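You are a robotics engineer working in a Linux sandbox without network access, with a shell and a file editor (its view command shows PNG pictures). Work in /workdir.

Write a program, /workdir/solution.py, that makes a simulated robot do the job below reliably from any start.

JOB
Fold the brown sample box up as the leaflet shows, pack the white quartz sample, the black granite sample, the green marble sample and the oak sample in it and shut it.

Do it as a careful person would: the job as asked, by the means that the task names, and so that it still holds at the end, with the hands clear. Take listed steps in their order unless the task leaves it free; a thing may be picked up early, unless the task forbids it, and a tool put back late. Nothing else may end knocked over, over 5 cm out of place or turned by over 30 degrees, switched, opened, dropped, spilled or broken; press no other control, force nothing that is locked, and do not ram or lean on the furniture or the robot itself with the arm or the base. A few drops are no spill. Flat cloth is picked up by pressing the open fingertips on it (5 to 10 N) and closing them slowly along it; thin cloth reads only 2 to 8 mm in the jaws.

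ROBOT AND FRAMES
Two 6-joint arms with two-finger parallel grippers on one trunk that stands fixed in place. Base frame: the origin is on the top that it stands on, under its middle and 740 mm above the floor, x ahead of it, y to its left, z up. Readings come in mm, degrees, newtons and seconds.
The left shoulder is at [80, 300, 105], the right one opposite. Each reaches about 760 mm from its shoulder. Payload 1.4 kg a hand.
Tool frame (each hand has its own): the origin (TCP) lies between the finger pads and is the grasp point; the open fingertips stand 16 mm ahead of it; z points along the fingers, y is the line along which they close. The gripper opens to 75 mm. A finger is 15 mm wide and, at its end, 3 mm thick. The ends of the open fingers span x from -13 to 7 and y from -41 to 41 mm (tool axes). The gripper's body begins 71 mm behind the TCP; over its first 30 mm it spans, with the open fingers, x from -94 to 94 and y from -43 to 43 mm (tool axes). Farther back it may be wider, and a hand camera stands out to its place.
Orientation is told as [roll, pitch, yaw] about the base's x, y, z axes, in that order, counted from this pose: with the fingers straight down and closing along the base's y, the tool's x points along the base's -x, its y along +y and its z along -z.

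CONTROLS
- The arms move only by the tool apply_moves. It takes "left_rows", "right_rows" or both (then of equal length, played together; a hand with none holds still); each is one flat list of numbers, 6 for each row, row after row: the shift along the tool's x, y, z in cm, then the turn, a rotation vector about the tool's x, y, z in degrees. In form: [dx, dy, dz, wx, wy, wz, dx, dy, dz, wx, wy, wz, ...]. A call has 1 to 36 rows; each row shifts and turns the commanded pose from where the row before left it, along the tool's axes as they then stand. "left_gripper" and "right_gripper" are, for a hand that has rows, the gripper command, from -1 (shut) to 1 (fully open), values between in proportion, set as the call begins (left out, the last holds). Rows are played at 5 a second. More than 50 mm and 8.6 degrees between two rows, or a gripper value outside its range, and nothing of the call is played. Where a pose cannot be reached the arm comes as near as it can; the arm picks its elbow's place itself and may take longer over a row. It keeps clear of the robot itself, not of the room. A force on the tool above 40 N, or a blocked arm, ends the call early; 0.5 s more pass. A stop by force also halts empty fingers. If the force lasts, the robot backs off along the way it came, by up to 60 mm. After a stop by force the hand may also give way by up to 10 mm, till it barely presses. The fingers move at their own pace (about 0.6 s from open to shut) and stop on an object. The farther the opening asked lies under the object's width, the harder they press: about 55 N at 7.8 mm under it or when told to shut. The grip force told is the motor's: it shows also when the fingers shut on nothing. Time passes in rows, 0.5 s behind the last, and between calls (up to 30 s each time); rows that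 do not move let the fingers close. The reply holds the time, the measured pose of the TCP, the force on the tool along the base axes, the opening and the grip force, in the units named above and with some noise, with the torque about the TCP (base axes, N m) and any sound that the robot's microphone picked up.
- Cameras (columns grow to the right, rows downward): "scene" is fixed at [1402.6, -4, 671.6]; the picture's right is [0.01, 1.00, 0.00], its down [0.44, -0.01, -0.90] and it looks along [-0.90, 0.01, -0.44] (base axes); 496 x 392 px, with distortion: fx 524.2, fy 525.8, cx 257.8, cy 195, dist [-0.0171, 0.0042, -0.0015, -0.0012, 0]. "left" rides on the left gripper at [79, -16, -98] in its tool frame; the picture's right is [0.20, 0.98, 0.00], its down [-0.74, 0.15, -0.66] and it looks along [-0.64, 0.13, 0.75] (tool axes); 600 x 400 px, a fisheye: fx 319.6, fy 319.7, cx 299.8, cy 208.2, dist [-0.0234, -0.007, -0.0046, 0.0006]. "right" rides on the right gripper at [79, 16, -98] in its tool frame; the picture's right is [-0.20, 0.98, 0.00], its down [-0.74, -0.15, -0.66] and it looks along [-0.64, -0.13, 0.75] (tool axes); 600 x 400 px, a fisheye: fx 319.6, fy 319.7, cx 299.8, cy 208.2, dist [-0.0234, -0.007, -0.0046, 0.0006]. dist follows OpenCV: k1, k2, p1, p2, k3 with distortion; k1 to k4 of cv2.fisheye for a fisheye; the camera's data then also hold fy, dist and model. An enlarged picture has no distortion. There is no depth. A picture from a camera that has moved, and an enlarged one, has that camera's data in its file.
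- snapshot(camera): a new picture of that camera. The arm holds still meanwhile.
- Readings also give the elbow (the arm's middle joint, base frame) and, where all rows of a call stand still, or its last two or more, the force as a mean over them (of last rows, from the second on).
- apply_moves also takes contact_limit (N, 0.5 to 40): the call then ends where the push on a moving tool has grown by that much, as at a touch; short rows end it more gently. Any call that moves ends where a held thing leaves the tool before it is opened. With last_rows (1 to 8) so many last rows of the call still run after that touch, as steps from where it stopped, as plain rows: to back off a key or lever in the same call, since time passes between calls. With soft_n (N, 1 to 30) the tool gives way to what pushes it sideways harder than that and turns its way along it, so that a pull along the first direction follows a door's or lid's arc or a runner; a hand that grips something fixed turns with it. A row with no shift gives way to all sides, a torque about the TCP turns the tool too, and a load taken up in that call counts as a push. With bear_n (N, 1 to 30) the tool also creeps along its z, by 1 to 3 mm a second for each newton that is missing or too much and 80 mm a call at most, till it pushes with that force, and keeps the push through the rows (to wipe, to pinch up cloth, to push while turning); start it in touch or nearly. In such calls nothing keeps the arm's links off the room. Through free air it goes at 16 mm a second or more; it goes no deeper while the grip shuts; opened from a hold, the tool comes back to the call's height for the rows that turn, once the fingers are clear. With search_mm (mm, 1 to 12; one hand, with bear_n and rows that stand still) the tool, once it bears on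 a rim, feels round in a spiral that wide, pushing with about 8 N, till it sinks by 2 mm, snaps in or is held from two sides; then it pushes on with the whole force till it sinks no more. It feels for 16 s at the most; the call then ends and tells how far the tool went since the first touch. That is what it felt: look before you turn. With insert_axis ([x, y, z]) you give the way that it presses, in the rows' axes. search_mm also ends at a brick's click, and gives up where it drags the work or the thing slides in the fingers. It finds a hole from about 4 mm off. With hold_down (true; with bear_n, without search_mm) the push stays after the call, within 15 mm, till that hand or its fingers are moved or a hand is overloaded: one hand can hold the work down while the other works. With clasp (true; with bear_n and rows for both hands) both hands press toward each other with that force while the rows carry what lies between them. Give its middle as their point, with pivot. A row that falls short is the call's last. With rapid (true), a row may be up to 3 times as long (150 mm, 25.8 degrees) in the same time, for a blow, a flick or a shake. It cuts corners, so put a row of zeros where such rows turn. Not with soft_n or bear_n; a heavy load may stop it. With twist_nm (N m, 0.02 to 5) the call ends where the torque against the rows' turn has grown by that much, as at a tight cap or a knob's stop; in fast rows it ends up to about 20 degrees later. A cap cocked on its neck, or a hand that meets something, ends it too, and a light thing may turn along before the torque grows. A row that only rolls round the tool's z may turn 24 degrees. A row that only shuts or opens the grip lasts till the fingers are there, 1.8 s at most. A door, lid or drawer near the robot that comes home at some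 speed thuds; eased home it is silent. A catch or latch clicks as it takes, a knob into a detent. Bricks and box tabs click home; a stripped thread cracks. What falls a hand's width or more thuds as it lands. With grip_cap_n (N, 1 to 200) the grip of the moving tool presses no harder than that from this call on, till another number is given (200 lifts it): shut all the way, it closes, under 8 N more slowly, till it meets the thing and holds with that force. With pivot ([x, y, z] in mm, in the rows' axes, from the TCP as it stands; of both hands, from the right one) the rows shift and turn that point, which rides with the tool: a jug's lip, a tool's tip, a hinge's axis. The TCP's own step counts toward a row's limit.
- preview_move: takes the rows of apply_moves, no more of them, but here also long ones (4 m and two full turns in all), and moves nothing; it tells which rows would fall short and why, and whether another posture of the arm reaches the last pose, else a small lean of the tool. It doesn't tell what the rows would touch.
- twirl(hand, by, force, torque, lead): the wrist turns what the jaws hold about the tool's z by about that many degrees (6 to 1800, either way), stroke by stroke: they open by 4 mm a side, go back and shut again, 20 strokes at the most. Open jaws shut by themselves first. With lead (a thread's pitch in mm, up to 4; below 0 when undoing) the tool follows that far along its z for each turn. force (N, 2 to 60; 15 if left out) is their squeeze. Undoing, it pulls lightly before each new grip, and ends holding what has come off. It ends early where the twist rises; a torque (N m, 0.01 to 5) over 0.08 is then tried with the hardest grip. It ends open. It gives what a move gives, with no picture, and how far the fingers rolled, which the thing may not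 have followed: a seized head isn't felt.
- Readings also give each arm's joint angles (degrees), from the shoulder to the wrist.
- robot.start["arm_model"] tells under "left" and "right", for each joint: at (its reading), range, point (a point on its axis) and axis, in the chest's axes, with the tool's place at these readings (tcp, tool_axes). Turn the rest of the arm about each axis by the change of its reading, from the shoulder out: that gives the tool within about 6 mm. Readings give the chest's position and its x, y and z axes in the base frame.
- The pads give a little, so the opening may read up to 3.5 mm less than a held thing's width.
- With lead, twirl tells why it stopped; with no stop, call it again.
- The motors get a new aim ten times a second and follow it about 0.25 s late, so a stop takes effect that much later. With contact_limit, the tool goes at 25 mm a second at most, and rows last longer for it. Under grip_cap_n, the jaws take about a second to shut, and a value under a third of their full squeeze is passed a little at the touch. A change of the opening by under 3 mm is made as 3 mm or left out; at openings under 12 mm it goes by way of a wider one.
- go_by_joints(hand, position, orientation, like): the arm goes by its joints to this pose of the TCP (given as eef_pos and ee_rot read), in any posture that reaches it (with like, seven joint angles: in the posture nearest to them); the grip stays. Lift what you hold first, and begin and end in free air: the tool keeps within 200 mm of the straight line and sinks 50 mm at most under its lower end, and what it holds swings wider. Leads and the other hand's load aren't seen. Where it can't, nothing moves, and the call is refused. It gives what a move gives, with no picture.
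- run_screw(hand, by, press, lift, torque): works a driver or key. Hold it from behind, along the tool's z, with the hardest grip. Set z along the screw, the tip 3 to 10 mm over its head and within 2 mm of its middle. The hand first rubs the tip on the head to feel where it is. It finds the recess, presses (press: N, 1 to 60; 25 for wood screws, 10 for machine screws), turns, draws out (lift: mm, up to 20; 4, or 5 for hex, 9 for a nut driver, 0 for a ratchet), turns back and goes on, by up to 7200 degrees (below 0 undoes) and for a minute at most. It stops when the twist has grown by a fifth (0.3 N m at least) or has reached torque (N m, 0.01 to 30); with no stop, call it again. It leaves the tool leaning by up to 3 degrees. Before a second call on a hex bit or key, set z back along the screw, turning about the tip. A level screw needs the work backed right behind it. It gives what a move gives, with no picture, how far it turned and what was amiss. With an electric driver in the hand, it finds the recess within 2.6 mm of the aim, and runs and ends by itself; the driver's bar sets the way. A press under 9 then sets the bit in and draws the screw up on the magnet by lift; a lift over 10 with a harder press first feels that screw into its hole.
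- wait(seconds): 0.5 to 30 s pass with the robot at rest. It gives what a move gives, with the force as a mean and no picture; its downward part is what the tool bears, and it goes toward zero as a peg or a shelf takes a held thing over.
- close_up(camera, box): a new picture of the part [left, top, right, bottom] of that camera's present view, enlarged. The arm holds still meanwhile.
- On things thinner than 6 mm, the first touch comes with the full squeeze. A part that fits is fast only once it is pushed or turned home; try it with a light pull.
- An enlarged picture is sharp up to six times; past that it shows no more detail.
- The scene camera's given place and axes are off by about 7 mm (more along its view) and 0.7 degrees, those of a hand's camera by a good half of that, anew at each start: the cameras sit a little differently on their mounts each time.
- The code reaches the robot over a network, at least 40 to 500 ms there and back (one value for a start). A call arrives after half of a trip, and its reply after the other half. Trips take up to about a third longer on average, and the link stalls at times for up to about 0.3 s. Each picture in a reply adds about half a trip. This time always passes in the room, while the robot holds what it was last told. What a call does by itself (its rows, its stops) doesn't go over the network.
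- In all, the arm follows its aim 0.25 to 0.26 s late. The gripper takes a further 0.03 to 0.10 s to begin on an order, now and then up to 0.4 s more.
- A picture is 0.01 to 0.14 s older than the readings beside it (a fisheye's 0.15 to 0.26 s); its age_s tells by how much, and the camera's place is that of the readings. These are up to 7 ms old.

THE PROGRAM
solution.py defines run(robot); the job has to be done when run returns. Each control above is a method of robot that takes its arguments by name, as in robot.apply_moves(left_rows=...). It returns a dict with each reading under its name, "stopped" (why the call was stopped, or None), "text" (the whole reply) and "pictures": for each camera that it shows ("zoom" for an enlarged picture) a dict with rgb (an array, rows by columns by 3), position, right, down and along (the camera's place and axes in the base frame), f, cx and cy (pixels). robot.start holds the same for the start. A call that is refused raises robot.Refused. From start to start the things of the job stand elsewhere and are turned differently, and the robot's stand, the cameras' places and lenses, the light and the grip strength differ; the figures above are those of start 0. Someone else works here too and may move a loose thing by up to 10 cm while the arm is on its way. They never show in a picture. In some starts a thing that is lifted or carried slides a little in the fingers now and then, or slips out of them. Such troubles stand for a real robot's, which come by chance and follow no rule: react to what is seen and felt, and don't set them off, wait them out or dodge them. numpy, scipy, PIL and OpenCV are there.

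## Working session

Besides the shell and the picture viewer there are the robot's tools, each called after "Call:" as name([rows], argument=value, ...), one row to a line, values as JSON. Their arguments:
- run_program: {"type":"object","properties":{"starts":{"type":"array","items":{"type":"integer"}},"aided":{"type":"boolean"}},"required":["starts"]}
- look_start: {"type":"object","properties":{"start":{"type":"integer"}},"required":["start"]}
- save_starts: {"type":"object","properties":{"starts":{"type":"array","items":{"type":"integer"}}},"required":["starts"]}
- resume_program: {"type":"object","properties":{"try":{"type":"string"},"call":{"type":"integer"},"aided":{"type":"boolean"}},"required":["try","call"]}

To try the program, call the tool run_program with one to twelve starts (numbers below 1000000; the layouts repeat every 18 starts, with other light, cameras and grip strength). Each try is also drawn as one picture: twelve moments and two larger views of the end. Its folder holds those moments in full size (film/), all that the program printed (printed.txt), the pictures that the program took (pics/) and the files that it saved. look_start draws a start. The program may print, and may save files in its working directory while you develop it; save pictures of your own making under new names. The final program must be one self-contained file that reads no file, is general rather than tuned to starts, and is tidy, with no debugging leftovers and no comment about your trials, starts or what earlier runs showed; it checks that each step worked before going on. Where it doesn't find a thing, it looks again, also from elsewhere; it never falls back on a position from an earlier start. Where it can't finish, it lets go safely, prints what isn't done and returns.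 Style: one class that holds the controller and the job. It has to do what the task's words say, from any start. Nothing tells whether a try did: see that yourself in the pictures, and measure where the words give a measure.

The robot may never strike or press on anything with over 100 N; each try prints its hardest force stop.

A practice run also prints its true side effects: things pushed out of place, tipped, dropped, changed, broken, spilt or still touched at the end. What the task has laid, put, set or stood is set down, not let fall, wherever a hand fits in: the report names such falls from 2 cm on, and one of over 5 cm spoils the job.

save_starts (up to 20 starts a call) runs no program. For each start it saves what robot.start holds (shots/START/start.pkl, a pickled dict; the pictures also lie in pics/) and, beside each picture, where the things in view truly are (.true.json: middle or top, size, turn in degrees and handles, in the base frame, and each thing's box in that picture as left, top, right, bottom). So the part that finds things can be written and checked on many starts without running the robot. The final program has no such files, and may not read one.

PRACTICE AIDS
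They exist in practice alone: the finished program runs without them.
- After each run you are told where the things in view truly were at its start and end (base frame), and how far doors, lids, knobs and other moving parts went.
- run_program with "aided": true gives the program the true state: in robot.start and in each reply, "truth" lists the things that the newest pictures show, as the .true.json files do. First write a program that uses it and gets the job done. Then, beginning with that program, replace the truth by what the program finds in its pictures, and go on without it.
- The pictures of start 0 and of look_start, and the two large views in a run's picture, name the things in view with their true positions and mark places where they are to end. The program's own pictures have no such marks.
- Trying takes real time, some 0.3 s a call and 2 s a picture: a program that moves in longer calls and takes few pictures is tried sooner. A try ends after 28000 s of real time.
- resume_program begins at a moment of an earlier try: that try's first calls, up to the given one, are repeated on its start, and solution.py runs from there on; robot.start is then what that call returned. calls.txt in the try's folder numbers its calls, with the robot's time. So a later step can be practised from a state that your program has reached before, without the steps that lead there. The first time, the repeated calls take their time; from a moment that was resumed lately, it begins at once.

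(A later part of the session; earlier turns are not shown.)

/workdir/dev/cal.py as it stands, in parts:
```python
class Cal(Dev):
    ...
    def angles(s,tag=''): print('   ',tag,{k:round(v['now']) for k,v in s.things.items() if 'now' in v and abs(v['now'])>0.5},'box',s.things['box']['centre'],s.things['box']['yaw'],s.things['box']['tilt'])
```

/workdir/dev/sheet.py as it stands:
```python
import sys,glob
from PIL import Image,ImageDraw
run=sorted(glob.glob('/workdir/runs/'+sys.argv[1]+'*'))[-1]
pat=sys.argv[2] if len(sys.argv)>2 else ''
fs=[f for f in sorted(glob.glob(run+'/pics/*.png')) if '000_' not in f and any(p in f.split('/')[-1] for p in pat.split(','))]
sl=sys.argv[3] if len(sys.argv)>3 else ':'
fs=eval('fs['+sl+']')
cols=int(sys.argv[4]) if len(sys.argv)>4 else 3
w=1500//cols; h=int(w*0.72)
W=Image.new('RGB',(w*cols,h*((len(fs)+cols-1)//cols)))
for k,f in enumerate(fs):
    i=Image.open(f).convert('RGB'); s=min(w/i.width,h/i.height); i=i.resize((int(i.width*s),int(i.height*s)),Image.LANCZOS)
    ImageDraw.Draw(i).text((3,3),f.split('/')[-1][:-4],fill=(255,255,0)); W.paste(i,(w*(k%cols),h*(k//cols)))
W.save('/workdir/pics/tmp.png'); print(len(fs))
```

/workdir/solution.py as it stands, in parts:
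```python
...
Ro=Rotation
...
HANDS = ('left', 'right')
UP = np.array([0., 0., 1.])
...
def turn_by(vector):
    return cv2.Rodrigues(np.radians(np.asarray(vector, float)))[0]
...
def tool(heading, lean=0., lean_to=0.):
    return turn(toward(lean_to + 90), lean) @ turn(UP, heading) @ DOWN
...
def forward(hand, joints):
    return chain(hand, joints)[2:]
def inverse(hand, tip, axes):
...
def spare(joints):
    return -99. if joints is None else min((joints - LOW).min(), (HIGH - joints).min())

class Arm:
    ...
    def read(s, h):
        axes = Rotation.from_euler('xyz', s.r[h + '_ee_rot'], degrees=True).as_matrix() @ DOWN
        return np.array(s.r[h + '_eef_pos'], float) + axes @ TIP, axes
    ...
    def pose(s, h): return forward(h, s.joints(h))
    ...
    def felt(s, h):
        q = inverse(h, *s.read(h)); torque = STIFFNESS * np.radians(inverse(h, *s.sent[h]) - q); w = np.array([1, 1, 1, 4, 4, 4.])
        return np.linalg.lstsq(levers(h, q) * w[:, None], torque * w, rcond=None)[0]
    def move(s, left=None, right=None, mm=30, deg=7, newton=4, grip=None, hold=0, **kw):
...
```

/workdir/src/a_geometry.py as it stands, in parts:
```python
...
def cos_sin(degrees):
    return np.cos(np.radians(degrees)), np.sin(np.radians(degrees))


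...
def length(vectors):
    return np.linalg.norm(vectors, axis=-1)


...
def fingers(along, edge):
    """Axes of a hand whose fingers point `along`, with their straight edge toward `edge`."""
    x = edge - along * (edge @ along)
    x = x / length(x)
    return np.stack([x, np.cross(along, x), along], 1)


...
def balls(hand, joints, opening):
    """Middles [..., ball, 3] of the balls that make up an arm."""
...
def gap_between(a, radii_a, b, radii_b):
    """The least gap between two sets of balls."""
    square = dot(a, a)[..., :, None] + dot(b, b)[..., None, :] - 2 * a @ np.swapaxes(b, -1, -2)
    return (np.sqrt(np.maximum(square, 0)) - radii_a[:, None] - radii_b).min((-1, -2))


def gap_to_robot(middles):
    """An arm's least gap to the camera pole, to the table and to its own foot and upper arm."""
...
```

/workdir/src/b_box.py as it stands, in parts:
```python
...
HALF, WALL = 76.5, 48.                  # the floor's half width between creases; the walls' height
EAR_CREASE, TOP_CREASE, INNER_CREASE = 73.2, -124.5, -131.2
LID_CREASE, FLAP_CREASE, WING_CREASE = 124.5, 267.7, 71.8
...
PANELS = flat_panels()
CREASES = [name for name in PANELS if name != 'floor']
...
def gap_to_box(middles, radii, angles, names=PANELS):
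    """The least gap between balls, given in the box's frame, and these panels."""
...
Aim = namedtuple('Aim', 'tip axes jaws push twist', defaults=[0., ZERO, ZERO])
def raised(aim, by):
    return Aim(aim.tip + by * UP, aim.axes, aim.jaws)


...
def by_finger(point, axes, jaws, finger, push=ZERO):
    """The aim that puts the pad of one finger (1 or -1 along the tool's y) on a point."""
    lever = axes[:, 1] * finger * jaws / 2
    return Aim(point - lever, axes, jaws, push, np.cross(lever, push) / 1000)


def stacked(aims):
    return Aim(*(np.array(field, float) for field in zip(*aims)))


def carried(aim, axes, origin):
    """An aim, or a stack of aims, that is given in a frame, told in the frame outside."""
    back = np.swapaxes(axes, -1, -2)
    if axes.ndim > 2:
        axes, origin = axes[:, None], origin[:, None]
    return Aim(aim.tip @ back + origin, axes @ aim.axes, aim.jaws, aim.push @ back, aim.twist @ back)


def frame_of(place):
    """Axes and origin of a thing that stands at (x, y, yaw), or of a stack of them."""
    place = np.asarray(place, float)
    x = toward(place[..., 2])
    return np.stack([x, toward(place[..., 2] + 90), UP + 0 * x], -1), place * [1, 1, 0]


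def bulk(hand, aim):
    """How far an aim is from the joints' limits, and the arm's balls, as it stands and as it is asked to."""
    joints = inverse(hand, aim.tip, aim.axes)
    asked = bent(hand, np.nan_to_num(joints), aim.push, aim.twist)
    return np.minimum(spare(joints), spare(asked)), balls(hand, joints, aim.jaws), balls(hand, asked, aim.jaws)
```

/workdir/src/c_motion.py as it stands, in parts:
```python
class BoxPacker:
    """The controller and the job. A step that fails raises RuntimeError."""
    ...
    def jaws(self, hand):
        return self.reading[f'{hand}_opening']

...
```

```bash
cd /workdir/src; cat > d_plan.py <<'E'

    # -------------------------------------------------------------------------------- finding room

    def in_room(self, aim):
        return carried(aim, *frame_of(self.place))

    def gap_to_things(self, middles):
        """An arm's least gap to the robot and to what stands on the table, but for the box."""
        gap = gap_to_robot(middles)
        if len(self.obstacles):
            gap = np.minimum(gap, gap_between(middles[..., 2:, :], RADII[2:], self.obstacles[:, :3], self.obstacles[:, 3]))
        return gap

    def travel(self, hand, goal):
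        """Takes a hand through free air to an aim, by the shortest of some ways that keeps clear of everything."""
        start = Aim(*self.aim[hand][:3])
        first, last = inverse(hand, start.tip, start.axes), inverse(hand, goal.tip, goal.axes)
        other = balls(OTHER[hand], self.joints(OTHER[hand]), self.jaws(OTHER[hand]))
        axes, origin = frame_of(self.place)
        rest = REST[hand].tip
        best = -np.inf, None
        for vias, rise in product(([], [rest]), (0, 40, 80, 130, 190)):
            corners = np.array([start.tip, start.tip + rise * UP, *[via + rise * UP for via in vias], goal.tip + rise * UP, goal.tip])
            covered = np.r_[0, np.cumsum(length(np.diff(corners, axis=0)) + 1e-3)]
            count = 1 + int(max(covered[-1] / 40, abs(last - first).max() / 6))
            at = np.linspace(0, covered[-1], count + 1)[1:]
            tips = np.stack([np.interp(at, covered, corners[:, k]) for k in range(3)], 1)
            turned = forward(hand, first + (last - first) * (at / covered[-1])[:, None])[1]
            joints = inverse(hand, tips, turned)
            middles = balls(hand, joints, max(start.jaws, goal.jaws))
            gaps = np.min([3 * spare(joints), self.gap_to_things(middles), gap_between(middles, RADII, other, RADII),
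                           gap_to_box((middles - origin) @ axes, RADII, self.angles)], 0)
            room = np.minimum(gaps - np.minimum(gaps[-1], 20 * np.minimum(1, at / 100)), 0).min()
            if room > best[0]:
                best = room, [Aim(tip, turn, goal.jaws) for tip, turn in zip(tips, turned)]
            if room >= 0:
                break
        if best[0] < -15:
            raise RuntimeError(f'no free way for the {hand} hand')
        self.move({hand: best[1]}, mm=48)

    def rest(self, *hands):
        for hand in hands or HANDS:
            if length(self.aim[hand].tip - REST[hand].tip) > 1:
                self.travel(hand, REST[hand]._replace(jaws=self.aim[hand].jaws))

    def rehearse(self, script, style):
        """The aims, in the box's frame, that a script would go through."""
        self.rehearsal = []
        script(**style)
        aims, self.rehearsal = self.rehearsal, None
        return stacked(aims)

    def room_for(self, place, hand, aims, holds):
        """The least gap that a hand has for these aims with the other at the best of these holds, and that hold."""
        frame = frame_of(place)
        reach, standing, asked = bulk(hand, carried(aims, *frame))
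        own = min(3 * reach.min(), self.gap_to_things(standing).min(), gap_to_robot(asked).min() + 5)
        if holds is None or own < 0:
            return own, None
        against = aims.push[length(aims.push[:, :2]).argmax()] * [-.5, -.5, 0]
        reach, hold_standing, hold_asked = bulk(OTHER[hand], carried(holds._replace(push=holds.push + against), *frame))
        gaps = np.min([3 * reach, self.gap_to_things(hold_standing), gap_to_robot(hold_asked) + 5], 0)
        for index in np.flatnonzero(gaps > 0):
            gaps[index] = min(gaps[index], gap_between(asked[:, 7:], RADII[7:], hold_asked[index, 7:], RADII[7:]).min(),
                              gap_between(standing[:, 7:], RADII[7:], hold_standing[index, 7:], RADII[7:]).min())
        best = gaps.argmax()
        return min(own, gaps[best]), Aim(*(field[best] for field in holds))

    def work(self, *aims, mm=30., still=0):
        """Takes the working hand through aims in the box's frame; the holding hand bears against its push."""
        if self.rehearsal is not None:
            self.rehearsal += aims
            return
        ways = {self.worker: [self.in_room(aim) for aim in aims]}
        if self.holding is not None:
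            ways[OTHER[self.worker]] = [self.holding._replace(push=self.holding.push - aim.push * [.5, .5, 0])
                                        for aim in ways[self.worker]]
        self.move(ways, mm, still)

    def pause(self, seconds):
        if self.rehearsal is None:
            self.call('wait', seconds=seconds)
E
cat >> b_box.py <<'E'


REST = {hand: Aim(np.array([300., 350. * SIDE[hand], 150.]), tool(0)) for hand in HANDS}
E
cd ../dev; cat > y.py <<'E'

STATE=None
import pickle
np.set_printoptions(precision=1,suppress=True,linewidth=200)
class Y(BoxPacker):
    hide=()
    def __init__(s,robot):
        BoxPacker.__init__(s,robot); s.things={}; s.ncall=0; s.rehearsal=None; s.holding=None; s.obstacles=np.zeros((0,4))
        s.offset={'left':np.array([-1.1,0.9,-0.9,0.3,2.5,0.2]),'right':np.array([-1.6,1.4,-1.0,1.9,0.3,-2.6])}
        if STATE:
            st=pickle.loads(bytes.fromhex(STATE)); s.__dict__.update(st); s.aim={h:Aim(a[0],a[1],s.jaws(h)) if len(a)==4 else Aim(*a) for h,a in s.aim.items()}
        s.truth(robot.start); s.look()
    def truth(s,r):
        t=r.get('truth')
        if t:
            for x in (t['things'] if isinstance(t, dict) else t): s.things[x['name'].replace('brown sample box', '').strip() or 'box'] = x
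    def call(s,control,**k):
        r=BoxPacker.call(s,control,**k); s.ncall+=1; s.truth(r)
        if r.get('stopped'): print('STOPPED',r['stopped'])
        if 'short by' in r['text']: print([l for l in r['text'].split('\n') if 'short' in l])
        if hasattr(s.robot,'fake'): s.robot.fake(s)
        return r
    def look(s):
        b=s.things['box']; s.place=np.array([*b['centre'][:2],b['yaw']],float); s.angles={k:s.things[k]['now'] for k in CREASES}
    def mark(s,tag):
        print('MARK',tag,s.ncall)
        open(f'state_{s.ncall}.txt','w').write(pickle.dumps({'aim':{h:tuple(a) for h,a in s.aim.items()},**{k:getattr(s,k) for k in ('sent','things','scene','ncall')}}).hex())
    def zoom(s,P=(0,60,50),half=200):
        if s.rehearsal is not None: return
        B,b=frame_of(s.place); c=s.scene; d=b+B@P-c['position']; z=d@c['along']; u=c['cx']+c['f']*(d@c['right'])/z; v=c['cy']+c['f']*(d@c['down'])/z; k=half*c['f']/z
        return s.call('close_up',camera='scene',box=[float(max(0,u-k)),float(max(0,v-k*.79)),float(min(496,u+k)),float(min(392,v+k*.79))])
    def rep(s,tag,*hands):
        if s.rehearsal is not None: return
        b=s.things['box']; B,o=frame_of(s.place)
        ab=lambda k:''.join(w[0] for w in k.split()).upper() if k not in('lid','lid flap') else k[-4:].strip()
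        f=lambda v:','.join(f'{x:.0f}' for x in v)
        print(f"{tag:7s}",*[f"{h[0]} {f((s.pose(h)[0]-o)@B)} e{f((s.pose(h)[0]-s.aim[h].tip)@B)} F{f(s.felt(h)@B)} op{s.jaws(h):.0f} |" for h in hands or [s.worker]],' '.join(f"{ab(k)}={v['now']:.0f}" for k,v in s.things.items() if 'now' in v and abs(v['now'])>1.5 and ab(k) not in s.hide),'|',*[int(v) for v in b['centre']],int(b['yaw']),b['tilt'],s.heard); s.heard=''
    def presses(s,points,force=12,leans=(0,25,40)):
        H=stacked([Aim(np.array([*p,2.]),tool(hd,ln,to),0.,-force*UP) for p in points for hd in range(0,360,45) for ln in leans for to in range(0,360,45 if ln else 360)])
        return s.clear(H)
    def clear(s,H,first=None):
        local=BULK[FIRST_WRIST+4:,1:4]; m=H.tip[:,None]+local@np.swapaxes(H.axes,1,2)
        ok=gap_to_box(m,RADII[FIRST_WRIST+4:],s.angles,[k for k in PANELS if k!='floor' and (s.angles[k]>15 or k in('lid',))])>4
        return Aim(*(f[ok] for f in H))
    def choose(s,script,styles,holds,hands=HANDS,place=None):
        out=[]
        for st in styles:
            aims=s.rehearse(script,st)
            for h in hands: out.append((*s.room_for(s.place if place is None else place,h,aims,holds),h,st,aims))
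        return max(out,key=lambda o:o[0])
    def do(s,script,styles,holds=None,hands=HANDS,rest=True):
        room,hold,h,st,aims=s.choose(script,styles,holds,hands); print('DO',script.__name__,h,st,'room %.0f'%room); s.worker=h; g=OTHER[h]
        if room<0: raise SystemExit
        if hold is not None:
            s.rest(h); a=s.in_room(hold); s.travel(g,raised(a,70)); s.move({g:[raised(a,8)]}); s.move({g:[raised(a,-5)]},mm=5)
            s.holding=a._replace(tip=s.pose(g)[0]); s.move({g:[s.holding]})
        s.travel(h,s.in_room(Aim(*(f[0] for f in aims)))); script(**st)
        if rest: s.rest(h)
        if hold is not None:
            a=s.holding; s.holding=None; s.move({g:[raised(a,0),raised(a,70)]})
            if rest: s.rest(g)
        s.look()
    def fold_ear(s,sx,sy,flip,first=-30,shut=24,wait=0):
        crease=np.array([sx*HALF,sy*EAR_CREASE,30.]); out,on=sx*EX,sy*EY; axes=tool(90*flip)
        lead=24 if axes[:,0]@on>0 else 6; finger=-np.sign(axes[:,1]@out)
        A=lambda x,y,jaws,push=ZERO:by_finger(crease+out*x+on*(y+lead),axes,jaws,finger,push)
        def arc(th): c,n=cos_sin(th); return A(12-40*n,36*c+1.5,55,-1.5*(out*c+on*n)*np.clip(th/30,0,1))
        s.work(raised(arc(first),50)); s.work(*[arc(t) for t in range(first,136,15)],mm=10); s.rep('sweep')
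        s.work(A(-22,-38,24),mm=10,still=2); s.rep('pinch')
        if shut<24: s.work(A(-5,-40,8)._replace(jaws=shut),mm=10,still=3); s.rep('pinch')
        if wait: s.pause(wait)
        s.work(A(-26,-25,45),raised(A(-26,-25,45),50),mm=12); s.rep('off')
    def wall_grip(s,way,lean,jaws=0.,tilt=0.,lift=0.,X=15):
        T=turn_by(-tilt*EX); hinge=np.array([0,HALF,0.])
        return Aim(hinge+T@(np.array([X*way,-73,22])-hinge)+lift*UP,T@tool(90+90*way,lean,90-90*way),jaws)
    def raise_back(s,way,lean,most=80):
        G=lambda *a,**k:s.wall_grip(way,lean,*a,**k)
        s.work(raised(G(36),50)); s.work(G(36),mm=15); s.work(G(),still=3); s.rep('grip')
        for a,b in ((0,20),(20,45),(45,most)):
            s.work(*[G(0,t,-3) for t in np.linspace(a,b,4)[1:]],mm=15); s.rep('tilt')
        s.pause(4); s.zoom()
        s.work(*[G(0,t,-1) for t in np.linspace(most,0,7)[1:]],mm=15); s.rep('down')
        s.work(G(36),still=2); s.work(raised(G(36),50)); s.rep('off')
    def shift_box(s,way,lean,to):
        G=lambda *a,**k:s.wall_grip(way,lean,*a,**k)
        s.work(raised(G(36),50)); s.work(G(36),mm=15); s.work(G(),still=3)
        B,o=frame_of(s.place)
        def at(a,t): return carried(carried(a,*frame_of(s.place+t*(np.array(to)-s.place))),B.T,-o@B)
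        s.work(*[at(G(lift=1),t) for t in np.linspace(0,1,7)[1:]],mm=15); s.rep('slid')
        s.work(at(G(36),1),still=2); s.work(raised(at(G(36),1),50))
    def lid_frame(s,be,la):
        c,n=cos_sin(be); o=np.array([0,HALF+WALL*c,1.5+WALL*n]); c,n=cos_sin(be+la); return o,np.array([0,c,n]),np.array([0,-n,c])
    def fold_wing(s,sx,rise,end=152,wait=8):
        be,la=s.angles['back wall'],s.angles['lid']
        def P(be,th,jaws=0.,e=26,back=0,T=0):
            o,S,N=s.lid_frame(be,la); c,n=cos_sin(th); w=sx*EX*c+N*n
            return Aim(o+S*(228-LID_CREASE+back)+sx*EX*WING_CREASE+w*e,fingers(-S,-w),jaws,ZERO,-sx*S*T)
        s.work(P(be,0,40,back=70)); s.work(P(be,0,40),mm=15); s.rep('at'); s.work(P(be,0),still=3); s.rep('grip')
        up=max(be,rise-la)
        s.work(P(up,0),mm=10)
        for a,b in ((0,40),(40,90),(90,130),(130,end)):
            s.work(*[P(up,t,T=.15) for t in np.linspace(a,b,4)[1:]]); s.rep('roll')
        s.pause(wait); s.rep('held'); s.zoom()
        s.work(*[P(up,t) for t in np.linspace(end,92,4)[1:]],P(be,92)); s.work(P(be,92,24),still=2); s.rep('open')
        s.work(P(be,92,24,back=70)); s.rep('off')
WALL_STYLES=[dict(way=w,lean=l) for w in (1,-1) for l in (0,20,35,50)]
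E
cat > mk.sh <<'E'
#!/bin/bash
cd /workdir/dev; cat ../src/[a-x]_*.py "$@" > ../solution.py; python3 -m py_compile ../solution.py
E
cat > res.sh <<'E'
#!/bin/bash
cd /workdir/dev; run=$(ls -d ../runs/$1* | tail -1); n=$2; shift; shift
cat ../src/[a-x]_*.py "$@" > ../solution.py; echo "STATE='$(cat $run/state_$n.txt)'" >> ../solution.py; python3 -m py_compile ../solution.py; basename $run
E
cat > mock.py <<'E'
# dry run of solution.py on a perfect robot (no physics)
import sys,pickle,json,copy,numpy as np,os,io,contextlib
from scipy.spatial.transform import Rotation as Ro
D=np.diag([-1.,1,-1])
class M:
    class Refused(Exception): pass
    def __init__(s,n):
        s.start=pickle.load(open(f'/workdir/shots/{n}/start.pkl','rb')); s.r={k:v for k,v in s.start.items() if k!='pictures'}; s.r['text']=''; s.r['stopped']=None
    def out(s): return copy.deepcopy(s.r)
    def go_by_joints(s,hand,position,orientation): s.r[hand+'_eef_pos']=position; s.r[hand+'_ee_rot']=orientation; return s.out()
    def apply_moves(s,**k):
        for h in('left','right'):
            if h+'_gripper' in k: s.r[h+'_opening']=(k[h+'_gripper']+1)*37.5; assert h+'_rows' in k
            if h+'_rows' in k:
                p=np.array(s.r[h+'_eef_pos'],float); R=Ro.from_euler('xyz',s.r[h+'_ee_rot'],degrees=True).as_matrix()@D
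                for w in np.reshape(k[h+'_rows'],(-1,6)):
                    assert np.linalg.norm(w[:3])<5 and np.linalg.norm(w[3:])<8.6
                    p=p+R@w[:3]*10; R=R@Ro.from_rotvec(np.radians(w[3:])).as_matrix()
                s.r[h+'_eef_pos']=list(p); s.r[h+'_ee_rot']=list(Ro.from_matrix(R@D).as_euler('xyz',degrees=True))
        return s.out()
    def close_up(s,**k): return s.out()
    snapshot=wait=close_up
os.makedirs('/tmp/mock',exist_ok=True); os.chdir('/tmp/mock')
g={}; exec(compile(open('/workdir/solution.py').read(),'solution.py','exec'),g)
m=M(6); g['MOCK']=True
if g.get('STATE'):
    st=pickle.loads(bytes.fromhex(g['STATE']))
    for h,(p,R) in st['sent'].items(): m.go_by_joints(h,list(p-R@g['TIP']),list(Ro.from_matrix(R@D).as_euler('xyz',degrees=True)))
    m.start=m.out()
g['Y'].rep=lambda *a,**k:None
g[sys.argv[1] if len(sys.argv)>1 else 'run'](m)
E
cat > e22.py <<'E'
MOCK=False
def fake(d,place=None,**a):
    if not MOCK: return
    if place: d.things['box'].update(centre=[*place[:2],2],yaw=place[2])
    for k,v in a.items(): d.things[k.replace('_',' ')]['now']=v
    d.look()
def scan(robot):
    d=Y(robot); fake(d,back_wall=48)
    H=d.presses([(0,-35),(-35,-35),(35,-35),(0,0)],leans=(0,30))
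    for yaw in (50,70,90,110,130):
      for x,y in ((300,0),(360,0),(420,0),(300,-80),(360,-80),(420,-80),(300,80),(360,80)):
        r=[d.choose(d.fold_wing,[dict(sx=sx,rise=r) for r in (50,65,80)],H,place=(x,y,yaw)) for sx in (-1,1)]
        b=d.choose(d.raise_back,WALL_STYLES,None,place=(x,y,yaw))
        print(yaw,x,y,[(round(o[0]),o[2][0],o[3]['rise']) for o in r],round(b[0]),b[2:4])
E
./res.sh 039 173 y.py e22.py; time python3 mock.py scan
```

```text
039_start6Traceback (most recent call last):
  File "/workdir/dev/mock.py", line 31, in <module>
    g[sys.argv[1] if len(sys.argv)>1 else 'run'](m)
    ~~~~~~~~~~~~~~~~~~~~~~~~~~~~~~~~~~~~~~~~~~~~^^^
  File "solution.py", line 601, in scan
    d=Y(robot); fake(d,back_wall=48)
  File "solution.py", line 499, in __init__
    s.truth(robot.start); s.look()
                          ~~~~~~^^
  File "solution.py", line 511, in look
    b=s.things['box']; s.place=np.array([*b['centre'][:2],b['yaw']],float); s.angles={k:s.things[k]['now'] for k in CREASES}
                                                                                        ~~~~~~~~^^^
KeyError: 'lid flap'

real	0m1.151s
user	0m0.870s
sys	0m0.177s
```

```bash
cd /workdir/dev; python3 - <<'E'
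import pickle
st=pickle.loads(bytes.fromhex(open('../runs/039_start6/state_173.txt').read()))
for k,v in st['things'].items(): print(k,{a:b for a,b in v.items() if a not in('name',)} if k in('box','lid','white quartz sample') else '')
E
sed -i "s/s.angles={k:s.things\[k\]\['now'\] for k in CREASES}/s.angles={k:s.things.get(k,{'now':0})['now'] for k in CREASES}/" y.py; sed -i "s/d.things\[k.replace('_',' ')\]\['now'\]=v/d.things[k.replace('_',' ')]={'now':v}/" e22.py; ./res.sh 039 173 y.py e22.py; time python3 mock.py scan
```

```text
box {'centre': [383.0, -60.0, 2.0], 'size': [153.0, 153.0, 3.0], 'yaw': 83.0, 'tilt': 0, 'foot_top_z': [0.0, 3.0]}
white quartz sample {'centre': [400.0, 159.0, 14.0], 'size': [45.0, 45.0, 20.0], 'yaw': -176.0, 'tilt': 0, 'foot_top_z': [4.0, 24.0]}
inside 
black granite sample 
green marble sample 
oak sample 
blue sample tray 
left front ear 
inner wall 
wall top 
front wall 
left side 
right front ear 
right side 
left back ear 
right back ear 
back wall 
lid {'centre': [85.0, 5.0, 2.0], 'moves': 'turns', 'axis': [0.26, 0.96, 0.0], 'pivot': [154.0, -14.0, 2.0], 'now': 0.1, 'shut_open': [90.0, 0.0]}
right lid wing 
left lid wing 
red t-shirt 
039_start6
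50 300 0 [(-29, 'l', 65), (13, 'l', 50)] 9 ('left', {'way': -1, 'lean': 0})
50 360 0 [(-24, 'l', 50), (46, 'l', 50)] 21 ('right', {'way': -1, 'lean': 35})
50 420 0 [(20, 'l', 50), (47, 'l', 50)] 38 ('right', {'way': -1, 'lean': 35})
50 300 -80 [(-51, 'l', 65), (64, 'l', 65)] -11 ('right', {'way': -1, 'lean': 35})
50 360 -80 [(-56, 'l', 50), (59, 'l', 50)] 25 ('right', {'way': -1, 'lean': 35})
50 420 -80 [(-2, 'l', 50), (52, 'l', 50)] 49 ('right', {'way': -1, 'lean': 35})
50 300 80 [(-8, 'l', 50), (-18, 'l', 50)] 11 ('left', {'way': 1, 'lean': 35})
50 360 80 [(19, 'l', 50), (36, 'l', 50)] 20 ('right', {'way': -1, 'lean': 35})
70 300 0 [(-56, 'l', 65), (-121, 'l', 50)] 28 ('left', {'way': 1, 'lean': 20})
70 360 0 [(-64, 'l', 50), (-31, 'l', 50)] 27 ('right', {'way': -1, 'lean': 35})
70 420 0 [(-27, 'l', 50), (44, 'l', 50)] 53 ('right', {'way': -1, 'lean': 20})
70 300 -80 [(-59, 'l', 50), (-170, 'l', 50)] 41 ('left', {'way': 1, 'lean': 35})
70 360 -80 [(-56, 'l', 50), (-74, 'l', 50)] 39 ('right', {'way': -1, 'lean': 35})
70 420 -80 [(-15, 'l', 50), (-6, 'l', 50)] 65 ('right', {'way': -1, 'lean': 20})
70 300 80 [(-41, 'l', 65), (-122, 'l', 50)] 33 ('left', {'way': 1, 'lean': 0})
70 360 80 [(-44, 'l', 50), (-9, 'l', 50)] 28 ('right', {'way': -1, 'lean': 20})
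90 300 0 [(-107, 'r', 80), (-107, 'l', 80)] 21 ('left', {'way': 1, 'lean': 35})
90 360 0 [(-44, 'l', 65), (-44, 'r', 65)] 48 ('right', {'way': -1, 'lean': 35})
90 420 0 [(-41, 'l', 50), (-41, 'r', 50)] 50 ('right', {'way': -1, 'lean': 35})
90 300 -80 [(-79, 'r', 80), (-74, 'r', 65)] 25 ('right', {'way': -1, 'lean': 20})
90 360 -80 [(-185, 'r', 50), (-42, 'r', 65)] 35 ('right', {'way': -1, 'lean': 20})
90 420 -80 [(-148, 'r', 50), (-7, 'r', 65)] 30 ('right', {'way': -1, 'lean': 20})
90 300 80 [(-74, 'l', 65), (-79, 'l', 80)] 25 ('left', {'way': 1, 'lean': 20})
90 360 80 [(-42, 'l', 65), (-185, 'l', 50)] 35 ('left', {'way': 1, 'lean': 20})
110 300 0 [(-121, 'r', 50), (-56, 'r', 65)] 28 ('right', {'way': -1, 'lean': 20})
110 360 0 [(-31, 'r', 50), (-64, 'r', 50)] 27 ('left', {'way': 1, 'lean': 35})
110 420 0 [(44, 'r', 50), (-27, 'r', 50)] 53 ('left', {'way': 1, 'lean': 20})
110 300 -80 [(-122, 'r', 50), (-41, 'r', 65)] 33 ('right', {'way': -1, 'lean': 0})
110 360 -80 [(-9, 'r', 50), (-44, 'r', 50)] 28 ('left', {'way': 1, 'lean': 20})
110 420 -80 [(21, 'r', 50), (-26, 'r', 50)] 50 ('left', {'way': 1, 'lean': 35})
110 300 80 [(-170, 'r', 50), (-59, 'r', 50)] 41 ('right', {'way': -1, 'lean': 35})
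110 360 80 [(-74, 'r', 50), (-56, 'r', 50)] 39 ('left', {'way': 1, 'lean': 35})
130 300 0 [(13, 'r', 50), (-29, 'r', 65)] 9 ('right', {'way': 1, 'lean': 0})
130 360 0 [(46, 'r', 50), (-24, 'r', 50)] 21 ('left', {'way': 1, 'lean': 35})
130 420 0 [(47, 'r', 50), (20, 'r', 50)] 38 ('left', {'way': 1, 'lean': 35})
130 300 -80 [(-18, 'r', 50), (-8, 'r', 50)] 11 ('right', {'way': -1, 'lean': 35})
130 360 -80 [(36, 'r', 50), (19, 'r', 50)] 20 ('left', {'way': 1, 'lean': 35})
130 420 -80 [(34, 'r', 50), (34, 'r', 50)] 32 ('left', {'way': 1, 'lean': 35})
130 300 80 [(64, 'r', 65), (-51, 'r', 65)] -11 ('left', {'way': 1, 'lean': 35})
130 360 80 [(59, 'r', 50), (-56, 'r', 50)] 25 ('left', {'way': 1, 'lean': 35})
real	0m3.155s
user	0m3.261s
sys	0m0.079s
```

```bash
cd /workdir/dev; cat >> e22.py <<'E'
def run(robot):
    d=Y(robot); d.hide=('LFE','RFE','IW','WT','LS','RS','FW'); d.rest()
    d.do(d.shift_box,[dict(w,to=(350,-60,80)) for w in WALL_STYLES]); fake(d,(350,-60,80))
    for sx,wait in ((-1,0),(1,3)):
        d.do(d.fold_ear,[dict(sx=sx,sy=1,flip=f,first=45,shut=5,wait=wait) for f in (1,-1)],d.presses([(-35*sx,-30),(0,-30)]))
    d.mark('ears')
    d.do(d.raise_back,WALL_STYLES); fake(d,back_wall=48); d.zoom()
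    d.do(d.shift_box,[dict(w,to=(410,-70,130)) for w in WALL_STYLES]); fake(d,(410,-70,130)); d.mark('raised'); d.zoom()
    for sx in (-1,1):
        d.do(d.fold_wing,[dict(sx=sx,rise=r) for r in (50,65,80)],d.presses([(0,-35),(-35,-35),(35,-35),(0,0)]))
    d.mark('wings'); d.zoom()
E
./res.sh 039 173 y.py e22.py; time python3 mock.py
```

```text
039_start6
DO shift_box right {'way': -1, 'lean': 20, 'to': (350, -60, 80)} room 64
DO fold_ear right {'sx': -1, 'sy': 1, 'flip': -1, 'first': 45, 'shut': 5, 'wait': 0} room 7
DO fold_ear left {'sx': 1, 'sy': 1, 'flip': -1, 'first': 45, 'shut': 5, 'wait': 3} room 7
MARK ears 210
DO raise_back left {'way': 1, 'lean': 35} room 50
DO shift_box left {'way': 1, 'lean': 35, 'to': (410, -70, 130)} room 51
MARK raised 232
DO fold_wing right {'sx': -1, 'rise': 50} room 41
DO fold_wing right {'sx': 1, 'rise': 50} room 41
MARK wings 275
real	0m1.557s
user	0m1.601s
sys	0m0.070s
```

Call:
resume_program(try="runs/039_start6", call=173, aided=true)

```text
start 6: the program crashed; ended at 310 s after 1 calls; force stops 0; side effects: none; picture: runs/045_start6/film.png
truly, at the start (base frame, mm): brown sample box middle [239.0, -90.0, 2.0], turned 73.0 degrees; white quartz sample middle [400.0, 159.0, 14.0], turned -176.0 degrees; brown sample box inside top [237.0, -89.0, 3.0], turned 73.0 degrees; black granite sample middle [308.0, 244.0, 14.0], turned -176.0 degrees; green marble sample middle [321.0, 148.0, 14.0], turned -168.0 degrees; oak sample middle [388.0, 254.0, 14.0], turned -175.0 degrees; blue sample tray middle [354.0, 201.0, 6.0], turned -172.0 degrees; brown sample box left front ear middle [307.0, -216.0, 2.0], turned to -0.0 degrees (shut 90.0, open 0.0); brown sample box inner wall middle [387.0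, -135.0, 2.0], turned to -0.0 degrees (shut 90.0, open 0.0); brown sample box wall top middle [361.0, -127.0, 2.0], turned to -0.0 degrees (shut 90.0, open 0.0); brown sample box front wall middle [335.0, -119.0, 2.0], turned to -0.0 degrees (shut 90.0, open 0.0); brown sample box left side middle [209.0, -186.0, 2.0], turned to -0.0 degrees (shut 90.0, open 0.0); brown sample box right front ear middle [366.0, -24.0, 2.0], turned to -0.0 degrees (shut 90.0, open 0.0); brown sample box right side middle [268.0, 6.0, 2.0], turned to -0.0 degrees (shut 90.0, open 0.0); brown sample box left back ear middle [114.0, -157.0, 2.0], turned to 0.0 degrees (shut 90.0, open 0.0); brown sample box right back ear middle [172.0, 35.0, 2.0], turned to 0.0 degrees (shut 90.0, open 0.0)
truly, at the end (base frame, mm): brown sample box middle [383.0, -60.0, 2.0], turned 83.0 degrees; white quartz sample middle [400.0, 159.0, 14.0], turned -176.0 degrees; brown sample box inside top [382.0, -60.0, 3.0], turned 83.0 degrees; black granite sample middle [308.0, 244.0, 14.0], turned -176.0 degrees; green marble sample middle [321.0, 148.0, 14.0], turned -168.0 degrees; oak sample middle [388.0, 254.0, 14.0], turned -175.0 degrees; brown sample box wall top middle [456.0, -70.0, 50.0], turned to 84.2 degrees (shut 90.0, open 0.0); brown sample box inner wall middle [453.0, -69.0, 27.0], turned to 94.9 degrees (shut 90.0, open 0.0); brown sample box front wall middle [460.0, -70.0, 26.0], turned to 89.4 degrees (shut 90.0, open 0.0); brown sample box left front ear middle [450.0, -117.0, 26.0], turned to 89.6 degrees (shut 90.0, open 0.0); brown sample box left side middle [373.0, -137.0, 26.0], turned to 88.9 degrees (shut 90.0, open 0.0); brown sample box right side middle [393.0, 16.0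, 26.0], turned to 88.9 degrees (shut 90.0, open 0.0); brown sample box left back ear middle [297.0, -101.0, 26.0], turned to 73.8 degrees (shut 90.0, open 0.0); brown sample box right back ear middle [308.0, 2.0, 26.0], turned to 68.6 degrees (shut 90.0, open 0.0); brown sample box back wall middle [284.0, -47.0, 2.0], turned to -0.2 degrees (shut 90.0, open 0.0); blue sample tray middle [354.0, 201.0, 6.0], turned -172.0 degrees
truly, parts that move: brown sample box left front ear turns from 90 (shut) to 0 (open) degrees: -0 at the start, -0 to 89.6 on the way, 89.6 at the end; brown sample box inner wall turns from 90 (shut) to 0 (open) degrees: -0 at the start, -0 to 94.9 on the way, 94.9 at the end; brown sample box wall top turns from 90 (shut) to 0 (open) degrees: -0 at the start, -0 to 84.2 on the way, 84.2 at the end; brown sample box front wall turns from 90 (shut) to 0 (open) degrees: -0 at the start, -0 to 89.4 on the way, 89.4 at the end; brown sample box left side turns from 90 (shut) to 0 (open) degrees: -0 at the start, -0 to 88.9 on the way, 88.9 at the end; brown sample box right front ear turns from 90 (shut) to 0 (open) degrees: -0 at the start, -0 to -0 on the way, -0 at the end; brown sample box right side turns from 90 (shut) to 0 (open) degrees: -0 at the start, -0 to 88.9 on the way, 88.9 at the end; brown sample box left back ear turns from 90 (shut) to 0 (open) degrees: 0 at the start, 0 to 73.8 on the way, 73.8 at the end
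Traceback (most recent call last):
  File "solution.py", line 609, in run
    d=Y(robot); d.hide=('LFE','RFE','IW','WT','LS','RS','FW'); d.rest()
                                                               ~~~~~~^^
  File "solution.py", line 449, in rest
    self.travel(hand, REST[hand]._replace(jaws=self.aim[hand].jaws))
    ~~~~~~~~~~~^^^^^^^^^^^^^^^^^^^^^^^^^^^^^^^^^^^^^^^^^^^^^^^^^^^^^
  File "solution.py", line 444, in travel
    self.move({hand: best[1]}, mm=48)
    ~~~~~~~~~^^^^^^^^^^^^^^^^^^^^^^^^
  File "solution.py", line 374, in move
    self.play(poses)
    ~~~~~~~~~^^^^^^^
  File "solution.py", line 395, in play
    reply = self.call('apply_moves', **{f'{hand}_rows': np.round(rows[hand], 4).tolist() for hand in poses},
  File "solution.py", line 508, in call
    if hasattr(s.robot,'fake'): s.robot.fake(s)
                                ~~~~~~~~~~~~^^^
TypeError: Robot.__getattr__.<locals>.call() takes 0 positional arguments but 1 was given
```

```bash
cd /workdir/dev; sed -i "/s.robot.fake/d" y.py; ./res.sh 039 173 y.py e22.py
```

```text
039_start6
```

Call:
resume_program(try="runs/039_start6", call=173, aided=true)

```text
start 6: the program ran to its end; ended at 492 s after 81 calls; force stops 0; side effects: none; picture: runs/046_start6/film.png
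truly, at the start (base frame, mm): brown sample box middle [239.0, -90.0, 2.0], turned 73.0 degrees; white quartz sample middle [400.0, 159.0, 14.0], turned -176.0 degrees; brown sample box inside top [237.0, -89.0, 3.0], turned 73.0 degrees; black granite sample middle [308.0, 244.0, 14.0], turned -176.0 degrees; green marble sample middle [321.0, 148.0, 14.0], turned -168.0 degrees; oak sample middle [388.0, 254.0, 14.0], turned -175.0 degrees; blue sample tray middle [354.0, 201.0, 6.0], turned -172.0 degrees; brown sample box left front ear middle [307.0, -216.0, 2.0], turned to -0.0 degrees (shut 90.0, open 0.0); brown sample box inner wall middle [387.0, -135.0, 2.0], turned to -0.0 degrees (shut 90.0, open 0.0); brown sample box wall top middle [361.0, -127.0, 2.0], turned to -0.0 degrees (shut 90.0, open 0.0); brown sample box front wall middle [335.0, -119.0, 2.0], turned to -0.0 degrees (shut 90.0, open 0.0); brown sample box left side middle [209.0, -186.0, 2.0], turned to -0.0 degrees (shut 90.0, open 0.0); brown sample box right front ear middle [366.0, -24.0, 2.0], turned to -0.0 degrees (shut 90.0, open 0.0); brown sample box right side middle [268.0, 6.0, 2.0], turned to -0.0 degrees (shut 90.0, open 0.0); brown sample box left back ear middle [114.0, -157.0, 2.0], turned to 0.0 degrees (shut 90.0, open 0.0); brown sample box right back ear middle [172.0, 35.0, 2.0], turned to 0.0 degrees (shut 90.0, open 0.0)
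truly, at the end (base frame, mm): brown sample box middle [412.0, -70.0, 2.0], turned 130.0 degrees; white quartz sample middle [400.0, 159.0, 14.0], turned -176.0 degrees; brown sample box inside top [411.0, -71.0, 3.0], turned 130.0 degrees; black granite sample middle [308.0, 244.0, 14.0], turned -176.0 degrees; green marble sample middle [321.0, 148.0, 14.0], turned -168.0 degrees; oak sample middle [388.0, 254.0, 14.0], turned -175.0 degrees; brown sample box left lid wing middle [329.0, -238.0, 82.0], turned to 78.4 degrees (shut 90.0, open 0.0); brown sample box lid flap middle [215.0, -234.0, 111.0], turned to -1.3 degrees (shut 90.0, open 0.0); brown sample box lid middle [275.0, -184.0, 65.0], turned to -2.6 degrees (shut 90.0, open 0.0); blue sample tray middle [354.0, 201.0, 6.0], turned -172.0 degrees; brown sample box left back ear middle [387.0, -154.0, 25.0], turned to 89.8 degrees (shut 90.0, open 0.0); brown sample box right lid wing middle [216.0, -116.0, 67.0], turned to 0.6 degrees (shut 90.0, open 0.0); brown sample box back wall middle [338.0, -132.0, 15.0], turned to 33.6 degrees (shut 90.0, open 0.0); brown sample box right back ear middle [327.0, -76.0, 25.0], turned to 98.4 degrees (shut 90.0, open 0.0); brown sample box left side middle [461.0, -128.0, 26.0], turned to 91.4 degrees (shut 90.0, open 0.0); red t-shirt middle [78.0, 531.0, 34.0], its own corners (two of the hem, then the upper outer ends) [[115.0, 537.0, 1.0], [67.0, 503.0, 1.0], [34.0, 442.0, 1.0], [83.0, 598.0, 1.0]], the middle of its top edge [51.0, 509.0, 60.0], 17% lying open
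truly, parts that move: brown sample box left front ear turns from 90 (shut) to 0 (open) degrees: -0 at the start, -0 to 89.9 on the way, 89.6 at the end; brown sample box inner wall turns from 90 (shut) to 0 (open) degrees: -0 at the start, -0 to 96.6 on the way, 95.7 at the end; brown sample box wall top turns from 90 (shut) to 0 (open) degrees: -0 at the start, -0 to 84.9 on the way, 83.4 at the end; brown sample box front wall turns from 90 (shut) to 0 (open) degrees: -0 at the start, -0 to 90.5 on the way, 89.5 at the end; brown sample box left side turns from 90 (shut) to 0 (open) degrees: -0 at the start, -0 to 91.6 on the way, 91.4 at the end; brown sample box right front ear turns from 90 (shut) to 0 (open) degrees: -0 at the start, -0 to -0 on the way, -0 at the end; brown sample box right side turns from 90 (shut) to 0 (open) degrees: -0 at the start, -0 to 91.6 on the way, 91.4 at the end; brown sample box left back ear turns from 90 (shut) to 0 (open) degrees: 0 at the start, 0 to 172 on the way, 89.8 at the end
 
DO fold_ear right {'sx': -1, 'sy': 1, 'flip': -1, 'first': 45, 'shut': 5, 'wait': 0} room 7
sweep   r -85,68,32 e3,-5,2 F-1,-0,-2 op55 | LBE=130 RBE=68 | 349 -62 2 80 0 
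pinch   r -72,67,32 e-5,8,2 F1,-1,-1 op24 | LBE=139 RBE=68 | 349 -62 2 80 0 
pinch   r -77,65,32 e-2,8,2 F0,-1,-1 op6 | LBE=172 RBE=68 | 349 -62 2 80 0 
off     r -73,73,78 e0,1,-2 F-0,-0,1 op45 | LBE=91 RBE=68 | 349 -62 2 80 0 
DO fold_ear left {'sx': 1, 'sy': 1, 'flip': -1, 'first': 45, 'shut': 5, 'wait': 3} room 7
sweep   l 87,72,34 e-1,-2,4 F1,-1,-2 op55 | LBE=91 RBE=123 | 351 -60 2 80 0 
pinch   l 72,69,34 e5,10,4 F-1,-1,-2 op24 | LBE=91 RBE=135 | 351 -60 2 80 0 
pinch   l 76,68,34 e1,10,4 F-0,-1,-2 op5 | LBE=91 RBE=172 | 351 -60 2 80 0 
off     l 74,72,77 e1,-0,-3 F0,-0,1 op45 | LBE=91 RBE=100 | 351 -60 2 80 0 
MARK ears 210
DO raise_back left {'way': 1, 'lean': 35} room 50
grip    l 16,-74,24 e1,-1,2 F-0,0,-1 op9 | LBE=91 RBE=100 | 351 -60 2 80 0 
tilt    l 15,-57,73 e0,-0,4 F-1,-1,-1 op9 | LBE=91 RBE=99 BW=17 | 345 -59 27 80 18 
tilt    l 14,-14,124 e-1,-0,6 F-1,-2,-2 op9 | LBE=90 RBE=99 BW=43 | 327 -57 55 80 44 
tilt    l 14,70,157 e-1,-3,8 F1,2,-0 op9 | LBE=90 RBE=98 BW=78 | 291 -54 78 79 80 
down    l 14,-74,24 e-1,-1,3 F-0,0,-1 op9 | LBE=90 RBE=98 BW=33 | 351 -62 2 80 0 
off     l 15,-73,72 e-0,0,-0 F-0,0,0 op36 | LBE=90 RBE=98 BW=33 | 350 -62 2 80 0 
DO shift_box left {'way': 1, 'lean': 35, 'to': (410, -70, 130)} room 51
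slid    l 69,-101,27 e1,-5,4 F-0,0,-0 op9 | LBE=90 RBE=98 BW=33 | 415 -71 3 130 1 
MARK raised 232
DO fold_wing right {'sx': -1, 'rise': 50} room 24
at      r -97,205,84 e1,1,2 F-0,-3,-1 op40 | LBE=90 RBE=98 BW=33 | 415 -71 2 130 0 
grip    r -98,206,82 e-0,1,0 F0,-3,-1 op2 | LBE=90 RBE=98 BW=33 lid=-5 | 415 -71 2 130 0 
roll    r -93,164,123 e-2,3,-6 F0,0,2 op2 | LBE=90 RBE=98 BW=33 LLW=39 | 415 -71 2 129 0 
roll    r -75,156,130 e-3,2,-5 F1,1,2 op2 | LBE=90 RBE=98 BW=33 LLW=89 | 415 -71 2 130 0 
roll    r -61,160,128 e-6,1,-3 F1,1,2 op2 | LBE=90 RBE=98 BW=33 LLW=126 flap=-14 | 415 -71 2 130 1 
roll    r -64,159,138 e-15,-5,12 F2,-1,-2 op3 | LBE=90 RBE=98 BW=33 lid=5 LLW=132 flap=-14 | 426 -70 16 137 11 
held    r -64,159,138 e-16,-6,13 F2,-1,-2 op3 | LBE=90 RBE=98 BW=33 lid=5 LLW=133 flap=-13 | 426 -69 17 138 12 
open    r -72,194,102 e-1,3,-2 F0,-2,-1 op24 | LBE=90 RBE=98 BW=33 lid=-3 LLW=78 | 412 -70 2 130 0 
off     r -70,251,140 e1,1,-1 F0,0,0 op24 | LBE=90 RBE=98 BW=33 lid=-3 LLW=78 | 412 -70 2 130 0 
DO fold_wing right {'sx': 1, 'rise': 50} room -34
```

```bash
cd /workdir; python3 dev/sheet.py 046 zoom : 2
```

```text
4
```

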